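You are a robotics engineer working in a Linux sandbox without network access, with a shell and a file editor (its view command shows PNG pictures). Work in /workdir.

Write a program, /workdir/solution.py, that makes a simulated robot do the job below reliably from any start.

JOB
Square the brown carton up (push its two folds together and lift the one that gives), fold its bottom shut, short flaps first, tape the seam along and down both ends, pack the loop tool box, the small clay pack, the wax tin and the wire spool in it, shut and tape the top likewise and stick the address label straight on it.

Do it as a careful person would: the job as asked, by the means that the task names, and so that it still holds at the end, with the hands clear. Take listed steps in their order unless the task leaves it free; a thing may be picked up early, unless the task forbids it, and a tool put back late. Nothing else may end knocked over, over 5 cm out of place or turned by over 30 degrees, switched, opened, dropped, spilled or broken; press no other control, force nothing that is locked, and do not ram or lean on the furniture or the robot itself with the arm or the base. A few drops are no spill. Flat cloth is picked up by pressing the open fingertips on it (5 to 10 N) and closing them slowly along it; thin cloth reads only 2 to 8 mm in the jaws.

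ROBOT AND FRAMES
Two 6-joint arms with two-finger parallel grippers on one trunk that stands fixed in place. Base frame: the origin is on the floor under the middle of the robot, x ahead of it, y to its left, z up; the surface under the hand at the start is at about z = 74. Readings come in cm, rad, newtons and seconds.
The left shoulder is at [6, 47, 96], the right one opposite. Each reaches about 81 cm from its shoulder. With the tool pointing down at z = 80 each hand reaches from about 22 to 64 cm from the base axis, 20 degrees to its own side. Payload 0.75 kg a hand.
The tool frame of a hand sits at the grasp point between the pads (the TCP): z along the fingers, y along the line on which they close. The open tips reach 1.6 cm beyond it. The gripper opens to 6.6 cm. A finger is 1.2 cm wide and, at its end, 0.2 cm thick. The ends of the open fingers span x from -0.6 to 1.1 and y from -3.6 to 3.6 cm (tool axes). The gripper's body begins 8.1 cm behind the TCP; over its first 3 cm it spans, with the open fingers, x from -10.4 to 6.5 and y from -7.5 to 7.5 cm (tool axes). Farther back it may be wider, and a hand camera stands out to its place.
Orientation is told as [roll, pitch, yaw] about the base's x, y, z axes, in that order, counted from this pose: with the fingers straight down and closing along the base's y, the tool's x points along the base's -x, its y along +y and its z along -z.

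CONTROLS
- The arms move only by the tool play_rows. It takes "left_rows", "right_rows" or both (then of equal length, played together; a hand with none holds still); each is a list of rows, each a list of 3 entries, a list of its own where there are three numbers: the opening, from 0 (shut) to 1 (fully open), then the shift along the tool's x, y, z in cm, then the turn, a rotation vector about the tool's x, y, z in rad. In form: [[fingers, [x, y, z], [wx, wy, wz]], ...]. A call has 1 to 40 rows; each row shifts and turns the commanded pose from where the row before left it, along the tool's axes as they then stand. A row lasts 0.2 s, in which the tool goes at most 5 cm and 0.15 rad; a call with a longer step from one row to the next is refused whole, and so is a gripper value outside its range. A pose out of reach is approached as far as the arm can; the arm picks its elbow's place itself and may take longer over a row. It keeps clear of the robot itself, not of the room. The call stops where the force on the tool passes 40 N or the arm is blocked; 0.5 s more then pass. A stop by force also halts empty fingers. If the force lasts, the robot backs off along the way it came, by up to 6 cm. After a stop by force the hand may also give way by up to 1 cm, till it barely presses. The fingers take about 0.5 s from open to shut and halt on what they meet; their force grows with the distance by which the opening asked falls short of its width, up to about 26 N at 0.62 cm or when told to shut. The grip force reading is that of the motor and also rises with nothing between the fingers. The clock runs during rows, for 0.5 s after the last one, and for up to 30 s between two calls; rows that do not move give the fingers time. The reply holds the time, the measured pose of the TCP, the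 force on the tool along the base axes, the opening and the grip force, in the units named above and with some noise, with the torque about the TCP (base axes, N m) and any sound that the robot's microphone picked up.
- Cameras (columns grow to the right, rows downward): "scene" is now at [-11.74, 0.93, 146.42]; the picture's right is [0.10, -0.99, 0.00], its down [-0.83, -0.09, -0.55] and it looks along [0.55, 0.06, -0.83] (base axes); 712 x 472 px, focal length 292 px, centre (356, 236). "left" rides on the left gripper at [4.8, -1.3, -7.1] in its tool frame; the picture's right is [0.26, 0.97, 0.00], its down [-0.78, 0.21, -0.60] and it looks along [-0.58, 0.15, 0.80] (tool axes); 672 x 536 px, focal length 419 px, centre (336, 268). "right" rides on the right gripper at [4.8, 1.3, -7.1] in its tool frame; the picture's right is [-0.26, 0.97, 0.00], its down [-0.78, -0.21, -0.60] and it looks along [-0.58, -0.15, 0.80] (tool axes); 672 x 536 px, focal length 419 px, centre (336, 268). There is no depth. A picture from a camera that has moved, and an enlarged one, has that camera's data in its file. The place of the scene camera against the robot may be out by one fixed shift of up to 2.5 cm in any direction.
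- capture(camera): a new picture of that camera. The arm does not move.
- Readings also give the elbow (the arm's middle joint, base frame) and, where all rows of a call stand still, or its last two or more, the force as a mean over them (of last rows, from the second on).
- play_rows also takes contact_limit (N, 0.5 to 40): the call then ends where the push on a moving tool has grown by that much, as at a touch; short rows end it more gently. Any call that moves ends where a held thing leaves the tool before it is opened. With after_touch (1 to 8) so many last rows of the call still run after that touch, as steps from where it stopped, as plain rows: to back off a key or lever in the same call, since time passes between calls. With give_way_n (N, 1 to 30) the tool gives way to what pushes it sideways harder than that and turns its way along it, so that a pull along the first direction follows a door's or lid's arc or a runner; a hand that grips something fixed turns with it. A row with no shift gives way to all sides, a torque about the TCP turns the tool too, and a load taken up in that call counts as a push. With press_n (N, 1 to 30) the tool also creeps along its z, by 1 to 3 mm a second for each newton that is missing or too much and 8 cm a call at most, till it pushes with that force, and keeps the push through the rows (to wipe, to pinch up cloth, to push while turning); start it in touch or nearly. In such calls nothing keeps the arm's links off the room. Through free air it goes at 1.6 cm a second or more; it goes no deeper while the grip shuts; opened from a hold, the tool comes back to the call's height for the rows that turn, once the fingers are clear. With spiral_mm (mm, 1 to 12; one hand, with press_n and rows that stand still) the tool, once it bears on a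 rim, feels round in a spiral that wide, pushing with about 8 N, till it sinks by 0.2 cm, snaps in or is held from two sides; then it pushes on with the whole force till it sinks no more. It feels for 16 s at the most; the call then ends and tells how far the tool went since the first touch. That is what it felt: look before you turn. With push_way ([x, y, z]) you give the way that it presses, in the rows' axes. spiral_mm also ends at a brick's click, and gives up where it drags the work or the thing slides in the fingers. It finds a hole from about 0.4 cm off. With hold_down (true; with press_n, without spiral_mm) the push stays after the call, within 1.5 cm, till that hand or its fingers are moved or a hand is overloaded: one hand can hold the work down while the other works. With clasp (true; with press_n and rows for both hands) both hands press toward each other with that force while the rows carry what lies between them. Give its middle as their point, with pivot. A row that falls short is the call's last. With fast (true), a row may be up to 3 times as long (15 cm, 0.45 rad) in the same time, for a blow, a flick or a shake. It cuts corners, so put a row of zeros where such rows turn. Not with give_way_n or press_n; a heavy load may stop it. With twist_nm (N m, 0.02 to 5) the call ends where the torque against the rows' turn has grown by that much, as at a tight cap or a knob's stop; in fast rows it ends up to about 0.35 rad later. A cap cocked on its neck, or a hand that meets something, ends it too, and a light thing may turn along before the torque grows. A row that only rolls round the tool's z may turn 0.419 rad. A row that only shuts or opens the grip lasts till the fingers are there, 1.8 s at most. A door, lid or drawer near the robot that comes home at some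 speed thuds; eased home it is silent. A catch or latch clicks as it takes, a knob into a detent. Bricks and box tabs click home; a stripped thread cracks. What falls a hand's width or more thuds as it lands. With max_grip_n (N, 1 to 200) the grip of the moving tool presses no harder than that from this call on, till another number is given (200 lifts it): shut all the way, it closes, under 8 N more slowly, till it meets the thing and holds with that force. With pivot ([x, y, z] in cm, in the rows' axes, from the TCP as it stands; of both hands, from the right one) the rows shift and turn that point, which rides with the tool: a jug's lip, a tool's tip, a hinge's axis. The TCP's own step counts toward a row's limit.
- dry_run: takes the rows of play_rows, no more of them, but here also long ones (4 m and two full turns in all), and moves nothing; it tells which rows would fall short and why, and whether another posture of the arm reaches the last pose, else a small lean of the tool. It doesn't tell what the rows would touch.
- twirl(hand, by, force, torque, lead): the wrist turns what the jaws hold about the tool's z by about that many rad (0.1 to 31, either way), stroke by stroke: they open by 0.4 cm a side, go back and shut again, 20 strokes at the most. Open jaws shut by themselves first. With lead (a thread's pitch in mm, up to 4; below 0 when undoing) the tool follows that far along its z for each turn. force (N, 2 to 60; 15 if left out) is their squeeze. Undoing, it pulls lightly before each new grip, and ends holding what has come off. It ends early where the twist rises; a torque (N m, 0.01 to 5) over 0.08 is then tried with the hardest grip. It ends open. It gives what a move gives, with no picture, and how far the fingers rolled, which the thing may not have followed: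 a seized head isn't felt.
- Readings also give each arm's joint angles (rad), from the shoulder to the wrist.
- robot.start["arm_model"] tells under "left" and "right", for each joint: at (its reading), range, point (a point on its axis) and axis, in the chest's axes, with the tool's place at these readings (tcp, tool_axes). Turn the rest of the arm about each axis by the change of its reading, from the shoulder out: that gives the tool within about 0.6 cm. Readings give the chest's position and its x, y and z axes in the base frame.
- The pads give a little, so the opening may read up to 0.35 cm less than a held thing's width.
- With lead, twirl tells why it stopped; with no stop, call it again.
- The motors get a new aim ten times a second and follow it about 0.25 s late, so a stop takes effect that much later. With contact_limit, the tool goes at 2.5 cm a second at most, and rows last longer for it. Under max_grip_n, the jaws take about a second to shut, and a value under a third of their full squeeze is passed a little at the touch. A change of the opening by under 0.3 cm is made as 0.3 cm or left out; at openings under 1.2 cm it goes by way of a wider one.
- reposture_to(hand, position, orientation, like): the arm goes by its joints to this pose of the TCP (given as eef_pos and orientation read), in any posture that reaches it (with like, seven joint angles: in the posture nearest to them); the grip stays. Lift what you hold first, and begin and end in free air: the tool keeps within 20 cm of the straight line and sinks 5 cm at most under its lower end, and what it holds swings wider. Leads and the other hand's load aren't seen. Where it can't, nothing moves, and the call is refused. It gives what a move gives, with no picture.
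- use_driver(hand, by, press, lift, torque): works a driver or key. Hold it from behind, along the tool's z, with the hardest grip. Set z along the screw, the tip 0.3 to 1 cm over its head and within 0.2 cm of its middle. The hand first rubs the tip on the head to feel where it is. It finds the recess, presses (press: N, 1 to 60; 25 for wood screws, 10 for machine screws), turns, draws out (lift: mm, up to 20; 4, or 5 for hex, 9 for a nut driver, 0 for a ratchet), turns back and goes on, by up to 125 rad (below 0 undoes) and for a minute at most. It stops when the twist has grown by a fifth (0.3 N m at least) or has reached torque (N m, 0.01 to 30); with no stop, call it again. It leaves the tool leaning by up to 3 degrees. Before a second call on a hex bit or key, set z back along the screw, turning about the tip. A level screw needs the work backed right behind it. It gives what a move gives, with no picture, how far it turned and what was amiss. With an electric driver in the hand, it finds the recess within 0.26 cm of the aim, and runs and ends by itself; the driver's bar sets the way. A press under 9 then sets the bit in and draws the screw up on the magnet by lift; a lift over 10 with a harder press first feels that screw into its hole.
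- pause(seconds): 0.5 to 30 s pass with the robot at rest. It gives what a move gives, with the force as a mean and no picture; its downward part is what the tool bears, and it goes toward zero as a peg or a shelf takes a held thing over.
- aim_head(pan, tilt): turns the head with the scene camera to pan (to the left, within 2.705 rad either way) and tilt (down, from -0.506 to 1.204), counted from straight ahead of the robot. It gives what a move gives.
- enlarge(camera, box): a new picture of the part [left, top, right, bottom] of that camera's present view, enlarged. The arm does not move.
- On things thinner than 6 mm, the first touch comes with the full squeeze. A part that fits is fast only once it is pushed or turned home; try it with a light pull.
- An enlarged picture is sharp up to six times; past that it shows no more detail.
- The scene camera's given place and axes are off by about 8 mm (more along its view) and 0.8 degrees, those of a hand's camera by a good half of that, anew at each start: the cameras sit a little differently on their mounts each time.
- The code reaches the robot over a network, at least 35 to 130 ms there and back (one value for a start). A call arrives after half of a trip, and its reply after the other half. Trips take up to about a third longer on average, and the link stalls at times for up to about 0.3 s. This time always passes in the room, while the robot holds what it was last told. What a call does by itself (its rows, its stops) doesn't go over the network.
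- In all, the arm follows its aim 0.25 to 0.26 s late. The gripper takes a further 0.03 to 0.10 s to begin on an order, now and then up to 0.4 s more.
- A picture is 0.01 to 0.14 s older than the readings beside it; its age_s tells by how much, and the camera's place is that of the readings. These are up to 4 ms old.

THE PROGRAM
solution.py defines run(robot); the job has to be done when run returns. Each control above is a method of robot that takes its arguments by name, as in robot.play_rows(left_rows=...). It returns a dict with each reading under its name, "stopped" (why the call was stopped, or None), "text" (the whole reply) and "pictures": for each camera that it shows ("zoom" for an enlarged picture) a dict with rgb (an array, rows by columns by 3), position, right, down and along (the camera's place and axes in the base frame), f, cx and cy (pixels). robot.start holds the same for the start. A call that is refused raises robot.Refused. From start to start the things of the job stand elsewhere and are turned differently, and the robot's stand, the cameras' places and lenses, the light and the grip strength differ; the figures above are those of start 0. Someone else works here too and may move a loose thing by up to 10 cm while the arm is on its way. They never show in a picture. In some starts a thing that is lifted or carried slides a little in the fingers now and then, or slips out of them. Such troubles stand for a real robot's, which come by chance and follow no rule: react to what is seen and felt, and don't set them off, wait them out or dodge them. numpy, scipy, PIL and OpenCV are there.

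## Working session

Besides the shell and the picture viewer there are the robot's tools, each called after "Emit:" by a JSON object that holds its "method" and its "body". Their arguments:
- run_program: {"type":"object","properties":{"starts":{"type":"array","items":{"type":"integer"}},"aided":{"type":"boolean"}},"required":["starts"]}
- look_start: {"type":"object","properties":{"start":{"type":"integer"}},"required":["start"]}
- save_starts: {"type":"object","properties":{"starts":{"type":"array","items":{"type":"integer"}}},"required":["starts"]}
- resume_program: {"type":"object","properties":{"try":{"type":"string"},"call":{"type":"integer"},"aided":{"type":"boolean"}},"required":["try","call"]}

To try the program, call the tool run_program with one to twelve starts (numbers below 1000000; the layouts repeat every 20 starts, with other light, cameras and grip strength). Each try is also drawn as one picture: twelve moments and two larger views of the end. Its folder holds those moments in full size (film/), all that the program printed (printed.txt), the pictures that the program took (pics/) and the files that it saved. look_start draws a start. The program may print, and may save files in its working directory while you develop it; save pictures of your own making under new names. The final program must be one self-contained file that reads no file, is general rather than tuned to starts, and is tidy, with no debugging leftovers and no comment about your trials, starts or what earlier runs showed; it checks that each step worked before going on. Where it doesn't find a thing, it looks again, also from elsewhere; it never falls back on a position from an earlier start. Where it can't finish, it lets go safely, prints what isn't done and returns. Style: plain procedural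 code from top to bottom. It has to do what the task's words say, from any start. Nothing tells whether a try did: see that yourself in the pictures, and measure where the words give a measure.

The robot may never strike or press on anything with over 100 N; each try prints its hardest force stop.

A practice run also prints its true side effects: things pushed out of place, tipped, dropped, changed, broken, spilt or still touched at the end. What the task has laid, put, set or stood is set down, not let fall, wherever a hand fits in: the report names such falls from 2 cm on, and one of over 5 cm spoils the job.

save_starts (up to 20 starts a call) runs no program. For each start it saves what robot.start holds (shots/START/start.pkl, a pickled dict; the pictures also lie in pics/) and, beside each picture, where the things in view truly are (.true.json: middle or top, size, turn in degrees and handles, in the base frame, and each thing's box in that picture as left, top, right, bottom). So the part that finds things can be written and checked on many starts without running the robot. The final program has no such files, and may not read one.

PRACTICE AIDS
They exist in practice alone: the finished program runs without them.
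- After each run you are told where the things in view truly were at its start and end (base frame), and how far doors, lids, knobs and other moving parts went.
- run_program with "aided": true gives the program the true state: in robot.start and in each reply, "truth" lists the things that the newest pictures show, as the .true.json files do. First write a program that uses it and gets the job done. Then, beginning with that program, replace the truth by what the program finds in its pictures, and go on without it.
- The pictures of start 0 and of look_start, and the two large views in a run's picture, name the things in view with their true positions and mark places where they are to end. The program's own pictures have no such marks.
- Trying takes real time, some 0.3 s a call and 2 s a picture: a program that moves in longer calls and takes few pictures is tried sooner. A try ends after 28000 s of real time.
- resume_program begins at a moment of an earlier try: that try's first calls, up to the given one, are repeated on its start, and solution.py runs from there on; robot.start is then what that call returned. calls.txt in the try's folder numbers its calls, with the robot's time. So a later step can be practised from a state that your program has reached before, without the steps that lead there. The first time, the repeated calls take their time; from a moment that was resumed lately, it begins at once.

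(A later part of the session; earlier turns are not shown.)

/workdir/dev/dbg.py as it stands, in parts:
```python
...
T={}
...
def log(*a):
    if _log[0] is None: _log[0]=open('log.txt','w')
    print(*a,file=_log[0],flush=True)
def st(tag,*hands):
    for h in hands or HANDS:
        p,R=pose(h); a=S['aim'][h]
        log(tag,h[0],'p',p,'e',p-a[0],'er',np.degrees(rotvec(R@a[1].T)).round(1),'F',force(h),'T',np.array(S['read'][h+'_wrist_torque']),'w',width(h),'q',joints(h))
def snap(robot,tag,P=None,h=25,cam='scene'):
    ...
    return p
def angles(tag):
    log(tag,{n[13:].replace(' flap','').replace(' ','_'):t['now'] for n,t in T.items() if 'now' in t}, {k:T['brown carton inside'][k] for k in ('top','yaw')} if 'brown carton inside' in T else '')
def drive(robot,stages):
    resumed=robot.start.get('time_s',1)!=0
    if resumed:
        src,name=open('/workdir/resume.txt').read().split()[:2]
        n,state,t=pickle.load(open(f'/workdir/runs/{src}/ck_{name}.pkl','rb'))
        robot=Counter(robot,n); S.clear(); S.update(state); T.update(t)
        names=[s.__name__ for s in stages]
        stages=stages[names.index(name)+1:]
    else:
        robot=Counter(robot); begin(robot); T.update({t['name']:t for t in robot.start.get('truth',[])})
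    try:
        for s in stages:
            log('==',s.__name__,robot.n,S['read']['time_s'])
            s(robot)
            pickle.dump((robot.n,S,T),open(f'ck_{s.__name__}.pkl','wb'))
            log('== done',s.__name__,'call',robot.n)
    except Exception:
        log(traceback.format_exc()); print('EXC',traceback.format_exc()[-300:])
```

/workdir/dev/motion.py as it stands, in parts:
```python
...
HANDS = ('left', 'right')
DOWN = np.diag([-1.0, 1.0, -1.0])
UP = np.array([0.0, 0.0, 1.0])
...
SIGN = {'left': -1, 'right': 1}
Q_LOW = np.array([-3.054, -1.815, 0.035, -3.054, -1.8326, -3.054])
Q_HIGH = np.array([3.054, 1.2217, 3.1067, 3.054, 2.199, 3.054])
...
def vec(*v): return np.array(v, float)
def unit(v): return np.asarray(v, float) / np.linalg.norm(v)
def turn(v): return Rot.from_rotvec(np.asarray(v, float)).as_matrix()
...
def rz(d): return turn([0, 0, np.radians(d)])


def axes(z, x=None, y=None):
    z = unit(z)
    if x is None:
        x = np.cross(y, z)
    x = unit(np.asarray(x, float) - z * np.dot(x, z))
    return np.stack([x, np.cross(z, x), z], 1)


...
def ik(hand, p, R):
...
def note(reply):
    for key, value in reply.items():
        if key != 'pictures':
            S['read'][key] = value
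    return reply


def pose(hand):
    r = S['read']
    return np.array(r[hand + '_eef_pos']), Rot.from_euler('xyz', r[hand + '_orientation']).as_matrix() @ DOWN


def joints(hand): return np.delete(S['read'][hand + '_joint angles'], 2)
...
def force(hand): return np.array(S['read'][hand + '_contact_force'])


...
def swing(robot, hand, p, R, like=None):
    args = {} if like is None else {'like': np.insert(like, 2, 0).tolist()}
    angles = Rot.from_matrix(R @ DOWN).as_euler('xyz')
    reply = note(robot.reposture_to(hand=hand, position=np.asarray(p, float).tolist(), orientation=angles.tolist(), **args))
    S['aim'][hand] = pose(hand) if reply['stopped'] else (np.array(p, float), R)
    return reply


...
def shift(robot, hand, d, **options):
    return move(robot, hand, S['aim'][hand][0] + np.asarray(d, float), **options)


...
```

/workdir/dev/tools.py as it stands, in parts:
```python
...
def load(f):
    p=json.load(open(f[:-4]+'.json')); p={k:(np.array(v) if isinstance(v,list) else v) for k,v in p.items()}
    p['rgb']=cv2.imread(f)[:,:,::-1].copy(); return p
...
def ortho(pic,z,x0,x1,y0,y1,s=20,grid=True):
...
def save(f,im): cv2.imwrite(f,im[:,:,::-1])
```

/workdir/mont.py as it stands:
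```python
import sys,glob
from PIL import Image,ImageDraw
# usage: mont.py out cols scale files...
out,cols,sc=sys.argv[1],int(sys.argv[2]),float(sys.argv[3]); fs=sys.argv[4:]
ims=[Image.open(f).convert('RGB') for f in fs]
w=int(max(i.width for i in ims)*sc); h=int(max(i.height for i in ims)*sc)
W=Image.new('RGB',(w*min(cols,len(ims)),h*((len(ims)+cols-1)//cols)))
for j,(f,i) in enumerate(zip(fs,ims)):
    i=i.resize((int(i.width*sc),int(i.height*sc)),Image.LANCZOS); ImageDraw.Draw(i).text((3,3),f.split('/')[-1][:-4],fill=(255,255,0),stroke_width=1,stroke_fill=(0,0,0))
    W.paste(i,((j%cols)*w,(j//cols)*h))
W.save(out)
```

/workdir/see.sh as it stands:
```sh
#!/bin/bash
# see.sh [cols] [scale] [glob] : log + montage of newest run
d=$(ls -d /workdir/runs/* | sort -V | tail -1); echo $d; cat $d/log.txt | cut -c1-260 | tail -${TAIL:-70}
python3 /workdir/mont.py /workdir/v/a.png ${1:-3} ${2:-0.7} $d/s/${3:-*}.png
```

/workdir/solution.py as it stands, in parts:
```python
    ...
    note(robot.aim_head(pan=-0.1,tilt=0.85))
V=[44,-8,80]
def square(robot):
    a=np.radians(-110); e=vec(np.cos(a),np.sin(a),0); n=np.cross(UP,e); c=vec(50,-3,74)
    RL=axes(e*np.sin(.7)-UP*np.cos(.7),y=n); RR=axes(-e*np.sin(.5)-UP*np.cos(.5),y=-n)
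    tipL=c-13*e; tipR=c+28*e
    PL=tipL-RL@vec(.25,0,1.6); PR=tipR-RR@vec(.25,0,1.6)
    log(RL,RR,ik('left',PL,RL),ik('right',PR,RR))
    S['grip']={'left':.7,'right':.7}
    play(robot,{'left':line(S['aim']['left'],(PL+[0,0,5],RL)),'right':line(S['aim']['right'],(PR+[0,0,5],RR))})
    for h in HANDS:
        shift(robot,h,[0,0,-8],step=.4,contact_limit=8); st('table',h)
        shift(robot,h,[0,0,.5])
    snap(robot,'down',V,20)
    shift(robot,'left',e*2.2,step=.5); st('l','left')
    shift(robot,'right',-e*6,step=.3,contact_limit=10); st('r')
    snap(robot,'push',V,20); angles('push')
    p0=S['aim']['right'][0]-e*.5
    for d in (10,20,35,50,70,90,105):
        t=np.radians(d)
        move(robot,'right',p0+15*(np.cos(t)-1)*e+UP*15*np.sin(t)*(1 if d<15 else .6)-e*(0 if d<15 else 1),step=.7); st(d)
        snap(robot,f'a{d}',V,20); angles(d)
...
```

View /workdir/v/a.png

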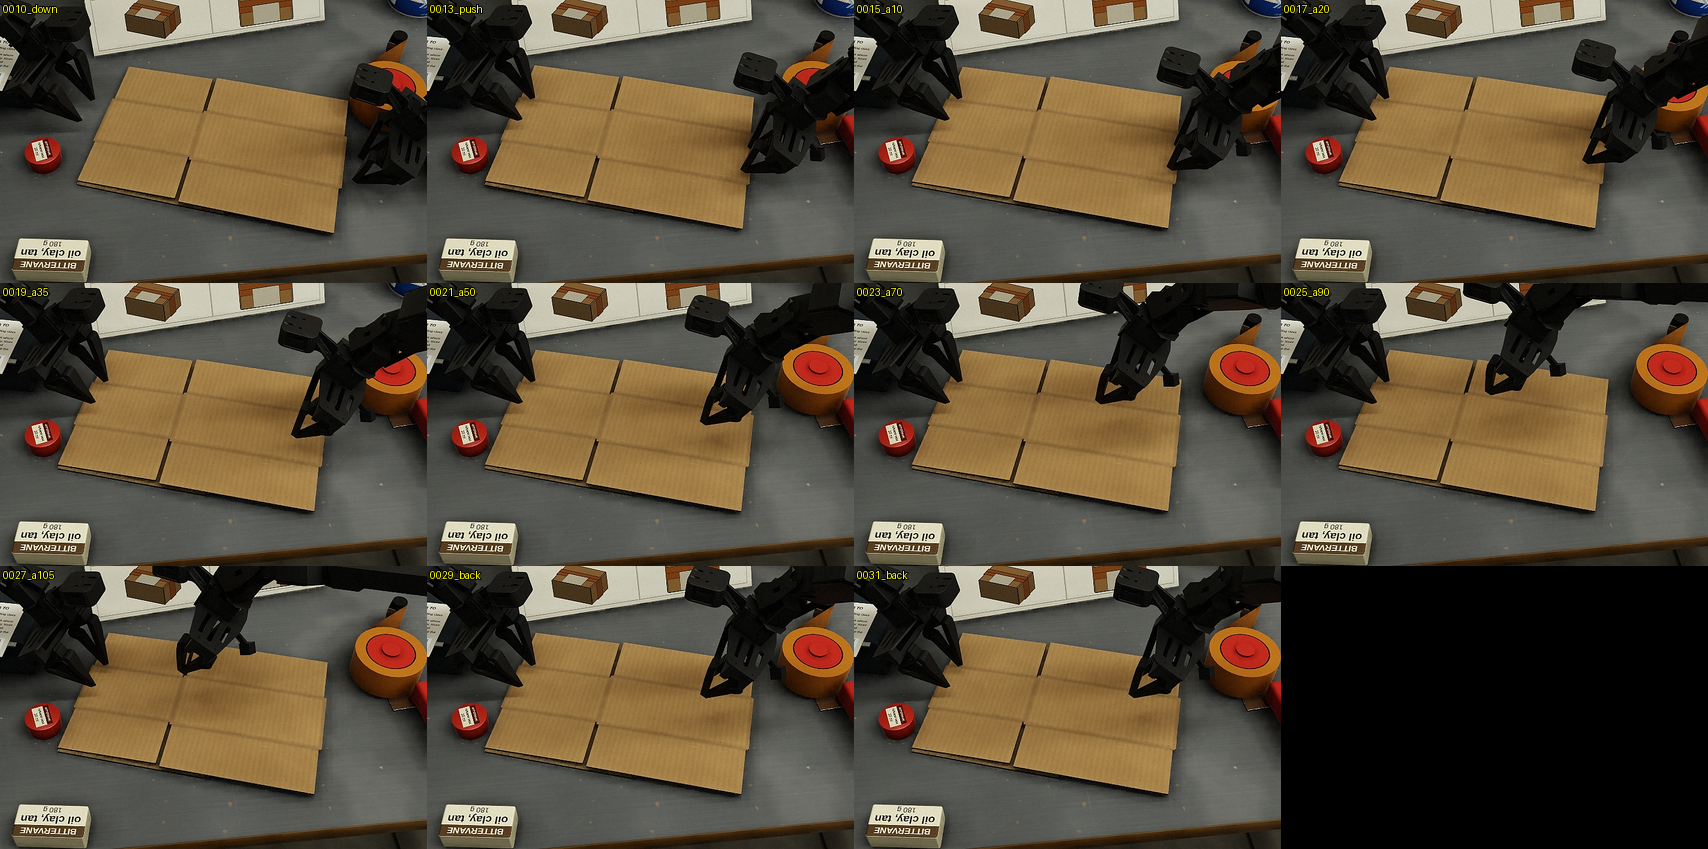

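```bash
cd /workdir; python3 - <<'EOF'
s=open('solution.py').read()
s=s.replace("a=np.radians(-110)","a=np.radians(-91)").replace("c=vec(50,-3,74)","c=vec(45.1,-12.6,74)")
s=s.replace("RL=axes(e*np.sin(.7)-UP*np.cos(.7),y=n)","RL=axes(e*np.sin(.5)+n*.3-UP*np.cos(.5),y=n)")
s=s.replace("V=[44,-8,80]","V=[44,-16,80]").replace("log(RL,RR,","log(").replace("step=.7); st(d)","step=.7); st(d,'right')")
s=s.replace("shift(robot,h,[0,0,.5])","shift(robot,h,[0,0,.2])").replace("shift(robot,'left',e*2.2,step=.5)","shift(robot,'left',e*1.2,step=.5)")
open('solution.py','w').write(s)
s=open('dev/dbg.py').read()
a=s.index('def angles'); b=s.index('def drive')
s=s[:a]+'''def angles(tag):
    d={''.join(w[0] for w in n[13:].replace(' flap','').split()):t['now'] for n,t in T.items() if 'now' in t}
    c=T.get('brown carton inside')
    log(tag,' '.join(f'{k}={d[k]:.0f}' for k in sorted(d,key=lambda k:k[::-1])), (c['top'],c['yaw']) if c else '')
'''+s[b:]
open('dev/dbg.py','w').write(s)
EOF
```

```text
(no output)
```

Emit:
{"method": "run_program", "body": {"starts": [3], "aided": true}}

```text
start 3: the program ran to its end; ended at 49 s after 31 calls; force stops 0; side effects: none; picture: runs/013_start3/film.png
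truly, at the start (base frame, cm): brown carton middle [45.1, -12.6, 74.2], turned -91.0 degrees; loop tool box middle [35.9, 27.6, 75.2], turned 18.0 degrees; brown carton inside top [40.9, -12.6, 81.8], turned -91.0 degrees; small clay pack middle [49.7, 19.0, 75.6], turned 4.0 degrees; wax tin middle [47.7, 9.2, 75.3], turned 6.0 degrees; wire spool middle [40.6, 11.6, 75.7], turned -81.0 degrees; address label middle [62.2, 14.0, 81.5], turned -90.0 degrees; brown carton front bottom flap middle [36.5, -12.5, 74.2], turned to 0.0 degrees (shut 90.0, open 0.0); brown carton left bottom flap middle [36.9, -9.0, 74.8], turned to 0.0 degrees (shut 90.0, open 0.0); brown carton back bottom flap middle [36.3, -27.5, 75.1], turned to 0.0 degrees (shut 90.0, open 0.0); brown carton left wall middle [45.2, -9.1, 74.8], turned to 2.0 degrees (shut 90.0, open 0.0); brown carton back wall middle [45.0, -27.6, 75.1], turned to 178.0 degrees (shut 90.0, open 0.0); brown carton front top flap middle [53.8, -12.7, 74.2], turned to 0.0 degrees (shut 90.0, open 0.0); brown carton left top flap middle [53.4, -9.2, 74.8], turned to 0.0 degrees (shut 90.0, open 0.0); brown carton back top flap middle [53.6, -27.7, 75.1], turned to 0.0 degrees (shut 90.0, open 0.0); lid middle [46.0, 42.5, 84.6], turned -90.0 degrees
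truly, at the end (base frame, cm): brown carton middle [45.1, -12.6, 74.2], turned -91.0 degrees; loop tool box middle [35.9, 27.6, 75.2], turned 18.0 degrees; brown carton inside top [40.9, -12.6, 81.8], turned -91.0 degrees; small clay pack middle [49.7, 19.0, 75.6], turned 4.0 degrees; wax tin middle [47.7, 9.2, 75.3], turned 6.0 degrees; wire spool middle [40.6, 11.6, 75.7], turned -81.0 degrees; address label middle [62.2, 14.0, 81.5], turned -90.0 degrees; brown carton left wall middle [45.2, -9.1, 74.8], turned to 2.0 degrees (shut 90.0, open 0.0); brown carton back wall middle [45.0, -27.6, 75.1], turned to 178.0 degrees (shut 90.0, open 0.0); brown carton left bottom flap middle [36.9, -9.0, 74.8], turned to 0.0 degrees (shut 90.0, open 0.0); brown carton left top flap middle [53.4, -9.2, 74.8], turned to 0.0 degrees (shut 90.0, open 0.0); brown carton back bottom flap middle [36.3, -27.5, 75.1], turned to 0.0 degrees (shut 90.0, open 0.0); brown carton right bottom flap middle [36.7, -31.0, 74.4], turned to -0.0 degrees (shut 90.0, open 0.0); brown carton back top flap middle [53.6, -27.7, 75.1], turned to 0.0 degrees (shut 90.0, open 0.0); brown carton front bottom flap middle [36.5, -12.5, 74.2], turned to 0.0 degrees (shut 90.0, open 0.0); brown carton front top flap middle [53.8, -12.7, 74.2], turned to 0.0 degrees (shut 90.0, open 0.0)
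truly, parts that move: brown carton front bottom flap turns from 90 (shut) to 0 (open) degrees: 0 at the start, 0 to 0 on the way, 0 at the end; brown carton left bottom flap turns from 90 (shut) to 0 (open) degrees: 0 at the start, 0 to 0 on the way, 0 at the end; brown carton back bottom flap turns from 90 (shut) to 0 (open) degrees: 0 at the start, 0 to 0 on the way, 0 at the end; brown carton left wall turns from 90 (shut) to 0 (open) degrees: 2 at the start, 2 to 2 on the way, 2 at the end; brown carton back wall turns from 90 (shut) to 0 (open) degrees: 178 at the start, 178 to 178 on the way, 178 at the end; brown carton front top flap turns from 90 (shut) to 0 (open) degrees: 0 at the start, 0 to 0 on the way, 0 at the end; brown carton left top flap turns from 90 (shut) to 0 (open) degrees: 0 at the start, 0 to 0 on the way, 0 at the end; brown carton back top flap turns from 90 (shut) to 0 (open) degrees: 0 at the start, 0 to 0 on the way, 0 at the end
```

```bash
cd /workdir; ./see.sh 4 0.6
```

```text
/workdir/runs/013_start3
== park 0 0.0
== done park call 3
== square 3 4.3
[array([ 0.84,  0.85,  1.41,  0.32,  0.33, -0.95]), array([ 0.84,  0.85,  1.41, -2.82, -0.33,  2.19])] [array([-0.1 ,  0.58,  1.95,  0.73,  0.8 , -2.22]), array([-0.1 ,  0.58,  1.95, -2.41, -0.8 ,  0.92])]
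  [5] STOP stopped in row 8 (left hand): the force on the tool changed by as much as was asked; the commanded pose now lies on the row's line, as far along as th
table l p [44.5   1.36 77.27] e [-0.38  0.44  0.  ] er [1.2 1.  0.3] F [-0.7  1.6  1. ] T [-0.14 -0.07  0.07] w 4.58 q [ 0.84  0.8   1.42  0.27  0.39 -0.9 ]
  [7] STOP stopped in row 8 (right hand): the force on the tool changed by as much as was asked; the commanded pose now lies on the row's line, as far along as t
table r p [ 44.3  -40.98  78.49] e [-0.3   0.16  0.  ] er [-0.2 -0.3  0.5] F [0.7 0.4 0.3] T [-0.14 -0.14 -0.06] w 4.58 q [-0.09  0.5   1.97  0.69  0.84 -2.17]
l l p [44.51  0.39 77.82] e [-0.35  0.67  0.35] er [1.  0.7 0.1] F [-5.4  6.6  1.4] T [-0.11 -0.08  0.07] w 4.58 q [ 0.85  0.81  1.39  0.24  0.41 -0.85]
r l p [44.53  0.29 77.89] e [-0.33  0.57  0.42] er [ 0.9  0.6 -0. ] F [-3.4  4.2  1.3] T [-0.07 -0.05  0.05] w 4.58 q [ 0.85  0.81  1.38  0.24  0.41 -0.85]
r r p [ 44.15 -35.25  78.49] e [-0.56 -0.11 -0.2 ] er [-0.5  0.3  0.5] F [ 0.5  0.1 -0.1] T [0.04 0.1  0.1 ] w 4.58 q [ 0.06  0.5   1.97  0.73  0.79 -2.06]
push bb=0 fb=0 lb=0 rb=-0 bt=0 lt=0 bw=178 lw=2 ([40.9, -12.6, 81.8], -91.0)
10 r p [ 43.93 -34.65  80.25] e [-0.79 -0.23 -1.04] er [-0.5  1.1 -0. ] F [ 1.3  0.  -3.4] T [-0.05 -0.17 -0.07] w 4.58 q [ 0.08  0.45  1.97  0.7   0.82 -1.98]
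10 bb=0 fb=0 lb=0 rb=-0 bt=0 lt=0 bw=178 lw=2 ([40.9, -12.6, 81.8], -91.0)
20 r p [ 43.69 -32.95  80.69] e [-1.06 -0.21 -1.08] er [-0.5  1.5  0.2] F [ 0.2 -0.5 -3.8] T [0.07 0.13 0.02] w 4.58 q [ 0.12  0.44  1.97  0.7   0.82 -1.94]
20 bb=0 fb=0 lb=0 rb=-0 bt=0 ft=0 lt=0 bw=178 lw=2 ([40.9, -12.6, 81.8], -91.0)
35 r p [ 43.95 -31.1   82.67] e [-0.83 -0.17 -1.18] er [-0.7  1.2  0. ] F [-0.4 -0.5 -2.3] T [ 0.01 -0.13 -0.09] w 4.58 q [ 0.17  0.4   1.94  0.67  0.84 -1.85]
35 bb=0 fb=0 lb=0 rb=-0 bt=0 ft=0 lt=0 bw=178 lw=2 ([40.9, -12.6, 81.8], -91.0)
50 r p [ 43.95 -28.54  84.42] e [-0.88 -0.25 -1.16] er [-0.9  1.2  0. ] F [-0.5 -0.9 -3.5] T [-0.03 -0.17 -0.11] w 4.58 q [ 0.24  0.38  1.91  0.64  0.86 -1.74]
50 bb=0 fb=0 lb=0 rb=-0 bt=0 ft=0 lt=0 bw=178 lw=2 ([40.9, -12.6, 81.8], -91.0)
70 r p [ 44.23 -23.97  86.24] e [-0.67 -0.19 -0.91] er [-1.   0.6  0. ] F [-1.5 -0.8 -2.7] T [ 0.02 -0.13 -0.07] w 4.58 q [ 0.35  0.38  1.83  0.61  0.86 -1.6 ]
70 bb=0 fb=0 lb=0 rb=-0 bt=0 ft=0 lt=0 bw=178 lw=2 ([40.9, -12.6, 81.8], -91.0)
90 r p [ 44.42 -18.88  87.79] e [-0.57 -0.23  0.1 ] er [-0.6 -0.2  0.2] F [-4.6 -2.1  1. ] T [0.02 0.14 0.06] w 4.58 q [ 0.46  0.4   1.73  0.58  0.86 -1.46]
90 bb=0 fb=0 lb=0 rb=-0 bt=0 ft=0 lt=0 bw=178 lw=2 ([40.9, -12.6, 81.8], -91.0)
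105 r p [ 44.5  -15.02  87.33] e [-0.56 -0.25 -0.05] er [-0.7 -0.3  0.2] F [-5.1 -2.9  0.7] T [-0.03  0.15  0.06] w 4.58 q [ 0.53  0.46  1.64  0.56  0.85 -1.36]
105 bb=0 fb=0 lb=0 rb=-0 bt=0 ft=0 lt=0 bw=178 lw=2 ([40.9, -12.6, 81.8], -91.0)
== done square call 27
== back 27 33.0
back bb=0 fb=0 lb=0 rb=-0 bt=0 ft=0 lt=0 bw=178 lw=2 ([40.9, -12.6, 81.8], -91.0)
back bb=0 fb=0 lb=0 rb=-0 bt=0 ft=0 lt=0 bw=178 lw=2 ([40.9, -12.6, 81.8], -91.0)
== done back call 31
```

View /workdir/v/a.png

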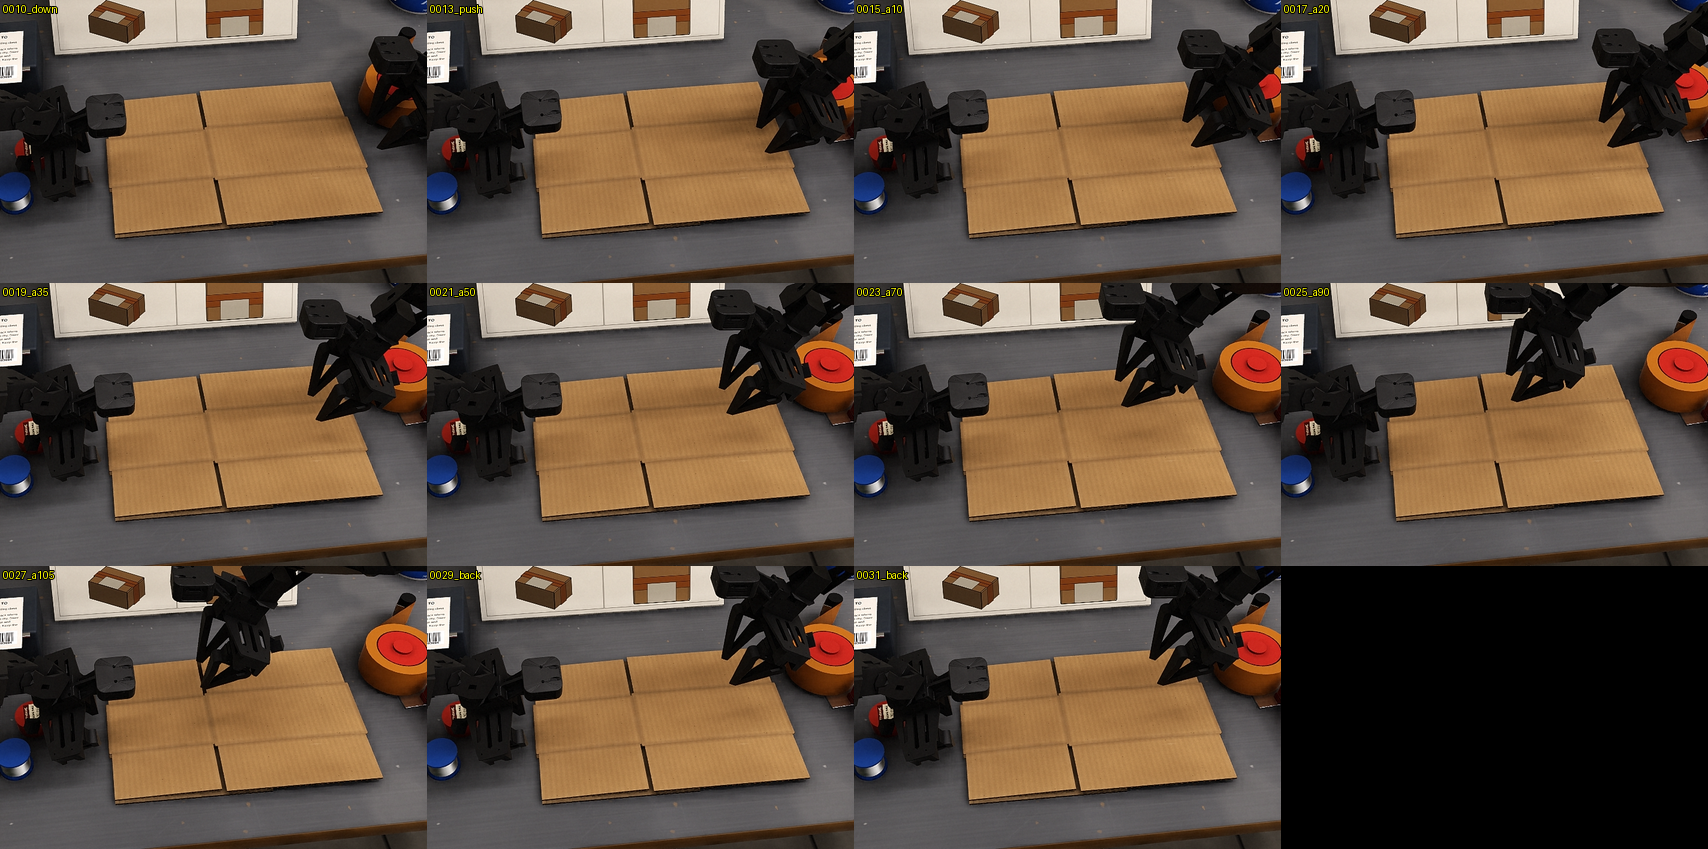

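```bash
cd /workdir; cp solution.py dev/exp_sq1.py
cat > solution.py <<'EOF'
import sys; sys.path.insert(0,'/workdir/dev')
from dbg import *
CAM={'left':(np.array([4.8,-1.3,-7.1]),np.array([[.26,.97,0],[-.78,.21,-.6],[-.58,.15,.8]]).T),'right':(np.array([4.8,1.3,-7.1]),np.array([[-.26,.97,0],[-.78,-.21,-.6],[-.58,-.15,.8]]).T)}
PARK={'right':[25,-55,110],'left':[25,55,110]}
def park(robot):
    for h in HANDS: swing(robot,h,PARK[h],DOWN)
    note(robot.aim_head(pan=-0.1,tilt=0.85))
def calib(robot):
    c=T['brown carton inside']; a=np.radians(c['yaw']); e=vec(np.cos(a),np.sin(a),0); n=np.cross(UP,e)
    C=np.array(c['top'])+4.2*n+7.5*e; C[2]=75
    snap(robot,'flat',C,17)
    rng=np.random.default_rng(1); out=[]
    for h in HANDS:
        cp,Rc=CAM[h]; u,_,vt=np.linalg.svd(Rc); Rc=u@vt
        poses=[]
        while len(poses)<22:
            d=unit([rng.uniform(-.6,.8),rng.uniform(-.3,1.2)*SIGN[h],-1]); dist=rng.uniform(30,42)
            R=axes(d,x=[0.3,1,.1])@rz(rng.uniform(0,360))@Rc.T@turn(Rc[:,0]*-0.15)
            p=C-d*dist-R@cp
            for q in ik(h,p,R)[:1]:
                if p[2]>92 and p[0]<58 and p[0]>20 and min((q-Q_LOW).min(),(Q_HIGH-q).min())>.15 and q[2]>.45 and q[4]<1.75 and abs(q[3])<2.: poses.append((q[5],p,R,q))
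        for _,p,R,q in sorted(poses,key=lambda t:t[0]):
            try: swing(robot,h,p,R,q)
            except robot.Refused: continue
            snap(robot,h,cam=h); out.append((h,robot.n,joints(h),pose(h),(p,R),force(h)))
        swing(robot,h,PARK[h],DOWN)
    pickle.dump((out,T),open('calib.pkl','wb'))
def run(robot): drive(robot,[park,calib])
EOF
```

```text
(no output)
```

Emit:
{"method": "run_program", "body": {"starts": [3,23], "aided": true}}

```text
start 3: the program ran to its end; ended at 98 s after 95 calls; force stops 0; side effects: none; picture: runs/014_start3/film.png
truly, at the start (base frame, cm): brown carton middle [45.1, -12.6, 74.2], turned -91.0 degrees; loop tool box middle [35.9, 27.6, 75.2], turned 18.0 degrees; brown carton inside top [40.9, -12.6, 81.8], turned -91.0 degrees; small clay pack middle [49.7, 19.0, 75.6], turned 4.0 degrees; wax tin middle [47.7, 9.2, 75.3], turned 6.0 degrees; wire spool middle [40.6, 11.6, 75.7], turned -81.0 degrees; address label middle [62.2, 14.0, 81.5], turned -90.0 degrees; brown carton front bottom flap middle [36.5, -12.5, 74.2], turned to 0.0 degrees (shut 90.0, open 0.0); brown carton left bottom flap middle [36.9, -9.0, 74.8], turned to 0.0 degrees (shut 90.0, open 0.0); brown carton back bottom flap middle [36.3, -27.5, 75.1], turned to 0.0 degrees (shut 90.0, open 0.0); brown carton left wall middle [45.2, -9.1, 74.8], turned to 2.0 degrees (shut 90.0, open 0.0); brown carton back wall middle [45.0, -27.6, 75.1], turned to 178.0 degrees (shut 90.0, open 0.0); brown carton front top flap middle [53.8, -12.7, 74.2], turned to 0.0 degrees (shut 90.0, open 0.0); brown carton left top flap middle [53.4, -9.2, 74.8], turned to 0.0 degrees (shut 90.0, open 0.0); brown carton back top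 flap middle [53.6, -27.7, 75.1], turned to 0.0 degrees (shut 90.0, open 0.0); lid middle [46.0, 42.5, 84.6], turned -90.0 degrees
truly, at the end (base frame, cm): brown carton middle [45.1, -12.6, 74.2], turned -91.0 degrees; loop tool box middle [35.9, 27.6, 75.2], turned 18.0 degrees; brown carton inside top [40.9, -12.6, 81.8], turned -91.0 degrees; small clay pack middle [49.7, 19.0, 75.6], turned 4.0 degrees; wax tin middle [47.7, 9.2, 75.3], turned 6.0 degrees; wire spool middle [40.6, 11.6, 75.7], turned -81.0 degrees; address label middle [62.2, 14.0, 81.5], turned -90.0 degrees; lid middle [46.0, 42.5, 84.6], turned -90.0 degrees; lid middle [46.0, -72.0, 84.6], turned -90.0 degrees; shellac tub middle [46.0, 42.5, 79.4], turned -90.0 degrees; clay slip tub middle [46.0, -72.0, 79.4], turned -90.0 degrees; red tape gun middle [48.4, -48.3, 76.9], turned 5.0 degrees; brown carton right bottom flap middle [36.7, -31.0, 74.4], turned to -0.0 degrees (shut 90.0, open 0.0)
truly, parts that move: brown carton front bottom flap turns from 90 (shut) to 0 (open) degrees: 0 at the start, 0 to 0 on the way, 0 at the end; brown carton left bottom flap turns from 90 (shut) to 0 (open) degrees: 0 at the start, 0 to 0 on the way, 0 at the end; brown carton back bottom flap turns from 90 (shut) to 0 (open) degrees: 0 at the start, 0 to 0 on the way, 0 at the end; brown carton left wall turns from 90 (shut) to 0 (open) degrees: 2 at the start, 2 to 2 on the way, 2 at the end; brown carton back wall turns from 90 (shut) to 0 (open) degrees: 178 at the start, 178 to 178 on the way, 178 at the end; brown carton front top flap turns from 90 (shut) to 0 (open) degrees: 0 at the start, 0 to 0 on the way, 0 at the end; brown carton left top flap turns from 90 (shut) to 0 (open) degrees: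 0 at the start, 0 to 0 on the way, 0 at the end; brown carton back top flap turns from 90 (shut) to 0 (open) degrees: 0 at the start, 0 to 0 on the way, 0 at the end

start 23: the program ran to its end; ended at 97 s after 95 calls; force stops 0; side effects: none; picture: runs/014_start23/film.png
truly, at the start (base frame, cm): brown carton middle [45.1, -12.6, 74.2], turned -91.0 degrees; loop tool box middle [35.9, 27.5, 75.2], turned 18.0 degrees; brown carton inside top [40.9, -12.6, 81.8], turned -91.0 degrees; small clay pack middle [49.7, 19.0, 75.6], turned 4.0 degrees; wax tin middle [47.8, 9.2, 75.3], turned 6.0 degrees; wire spool middle [40.6, 11.6, 75.7], turned -81.0 degrees; address label middle [62.2, 13.9, 81.5], turned -90.0 degrees; brown carton left bottom flap middle [36.9, -9.0, 74.8], turned to 0.0 degrees (shut 90.0, open 0.0); brown carton front bottom flap middle [36.5, -12.5, 74.2], turned to 0.0 degrees (shut 90.0, open 0.0); brown carton back bottom flap middle [36.3, -27.5, 75.1], turned to 0.0 degrees (shut 90.0, open 0.0); brown carton left wall middle [45.2, -9.1, 74.8], turned to 2.0 degrees (shut 90.0, open 0.0); brown carton back wall middle [45.0, -27.6, 75.1], turned to 178.0 degrees (shut 90.0, open 0.0); lid middle [46.0, 42.5, 84.6], turned -90.0 degrees; brown carton left top flap middle [53.4, -9.2, 74.8], turned to 0.0 degrees (shut 90.0, open 0.0); brown carton front top flap middle [53.8, -12.7, 74.2], turned to 0.0 degrees (shut 90.0, open 0.0); brown carton back top flap middle [53.6, -27.7, 75.1], turned to 0.0 degrees (shut 90.0, open 0.0)
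truly, at the end (base frame, cm): brown carton middle [45.1, -12.6, 74.2], turned -91.0 degrees; loop tool box middle [35.9, 27.5, 75.2], turned 18.0 degrees; brown carton inside top [40.9, -12.6, 81.8], turned -91.0 degrees; small clay pack middle [49.7, 19.0, 75.6], turned 4.0 degrees; wax tin middle [47.8, 9.2, 75.3], turned 6.0 degrees; wire spool middle [40.6, 11.6, 75.7], turned -81.0 degrees; address label middle [62.2, 13.9, 81.5], turned -90.0 degrees; lid middle [46.0, 42.5, 84.6], turned -90.0 degrees; lid middle [46.0, -72.0, 84.6], turned -90.0 degrees; shellac tub middle [46.0, 42.5, 79.4], turned -90.0 degrees; clay slip tub middle [46.0, -72.0, 79.4], turned -90.0 degrees; red tape gun middle [48.4, -48.3, 76.9], turned 5.0 degrees; brown carton right bottom flap middle [36.7, -31.0, 74.4], turned to -0.0 degrees (shut 90.0, open 0.0)
truly, parts that move: brown carton left bottom flap turns from 90 (shut) to 0 (open) degrees: 0 at the start, 0 to 0 on the way, 0 at the end; brown carton front bottom flap turns from 90 (shut) to 0 (open) degrees: 0 at the start, 0 to 0 on the way, 0 at the end; brown carton back bottom flap turns from 90 (shut) to 0 (open) degrees: 0 at the start, 0 to 0 on the way, 0 at the end; brown carton left wall turns from 90 (shut) to 0 (open) degrees: 2 at the start, 2 to 2 on the way, 2 at the end; brown carton back wall turns from 90 (shut) to 0 (open) degrees: 178 at the start, 178 to 178 on the way, 178 at the end; brown carton left top flap turns from 90 (shut) to 0 (open) degrees: 0 at the start, 0 to 0 on the way, 0 at the end; brown carton front top flap turns from 90 (shut) to 0 (open) degrees: 0 at the start, 0 to 0 on the way, 0 at the end; brown carton back top flap turns from 90 (shut) to 0 (open) degrees: 0 at the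 start, 0 to 0 on the way, 0 at the end
```

```bash
cd /workdir; ls runs | tail -2; python3 mont.py v/a.png 8 0.33 runs/014_start3/s/*.png; python3 -c "
from dev.tools import *
import glob
a=load(glob.glob('runs/014_start3/s/*flat.png')[0])
save('v/b.png',ortho(a,75.2,28,62,-44,3,30))"
```

```text
014_start23
014_start3
```

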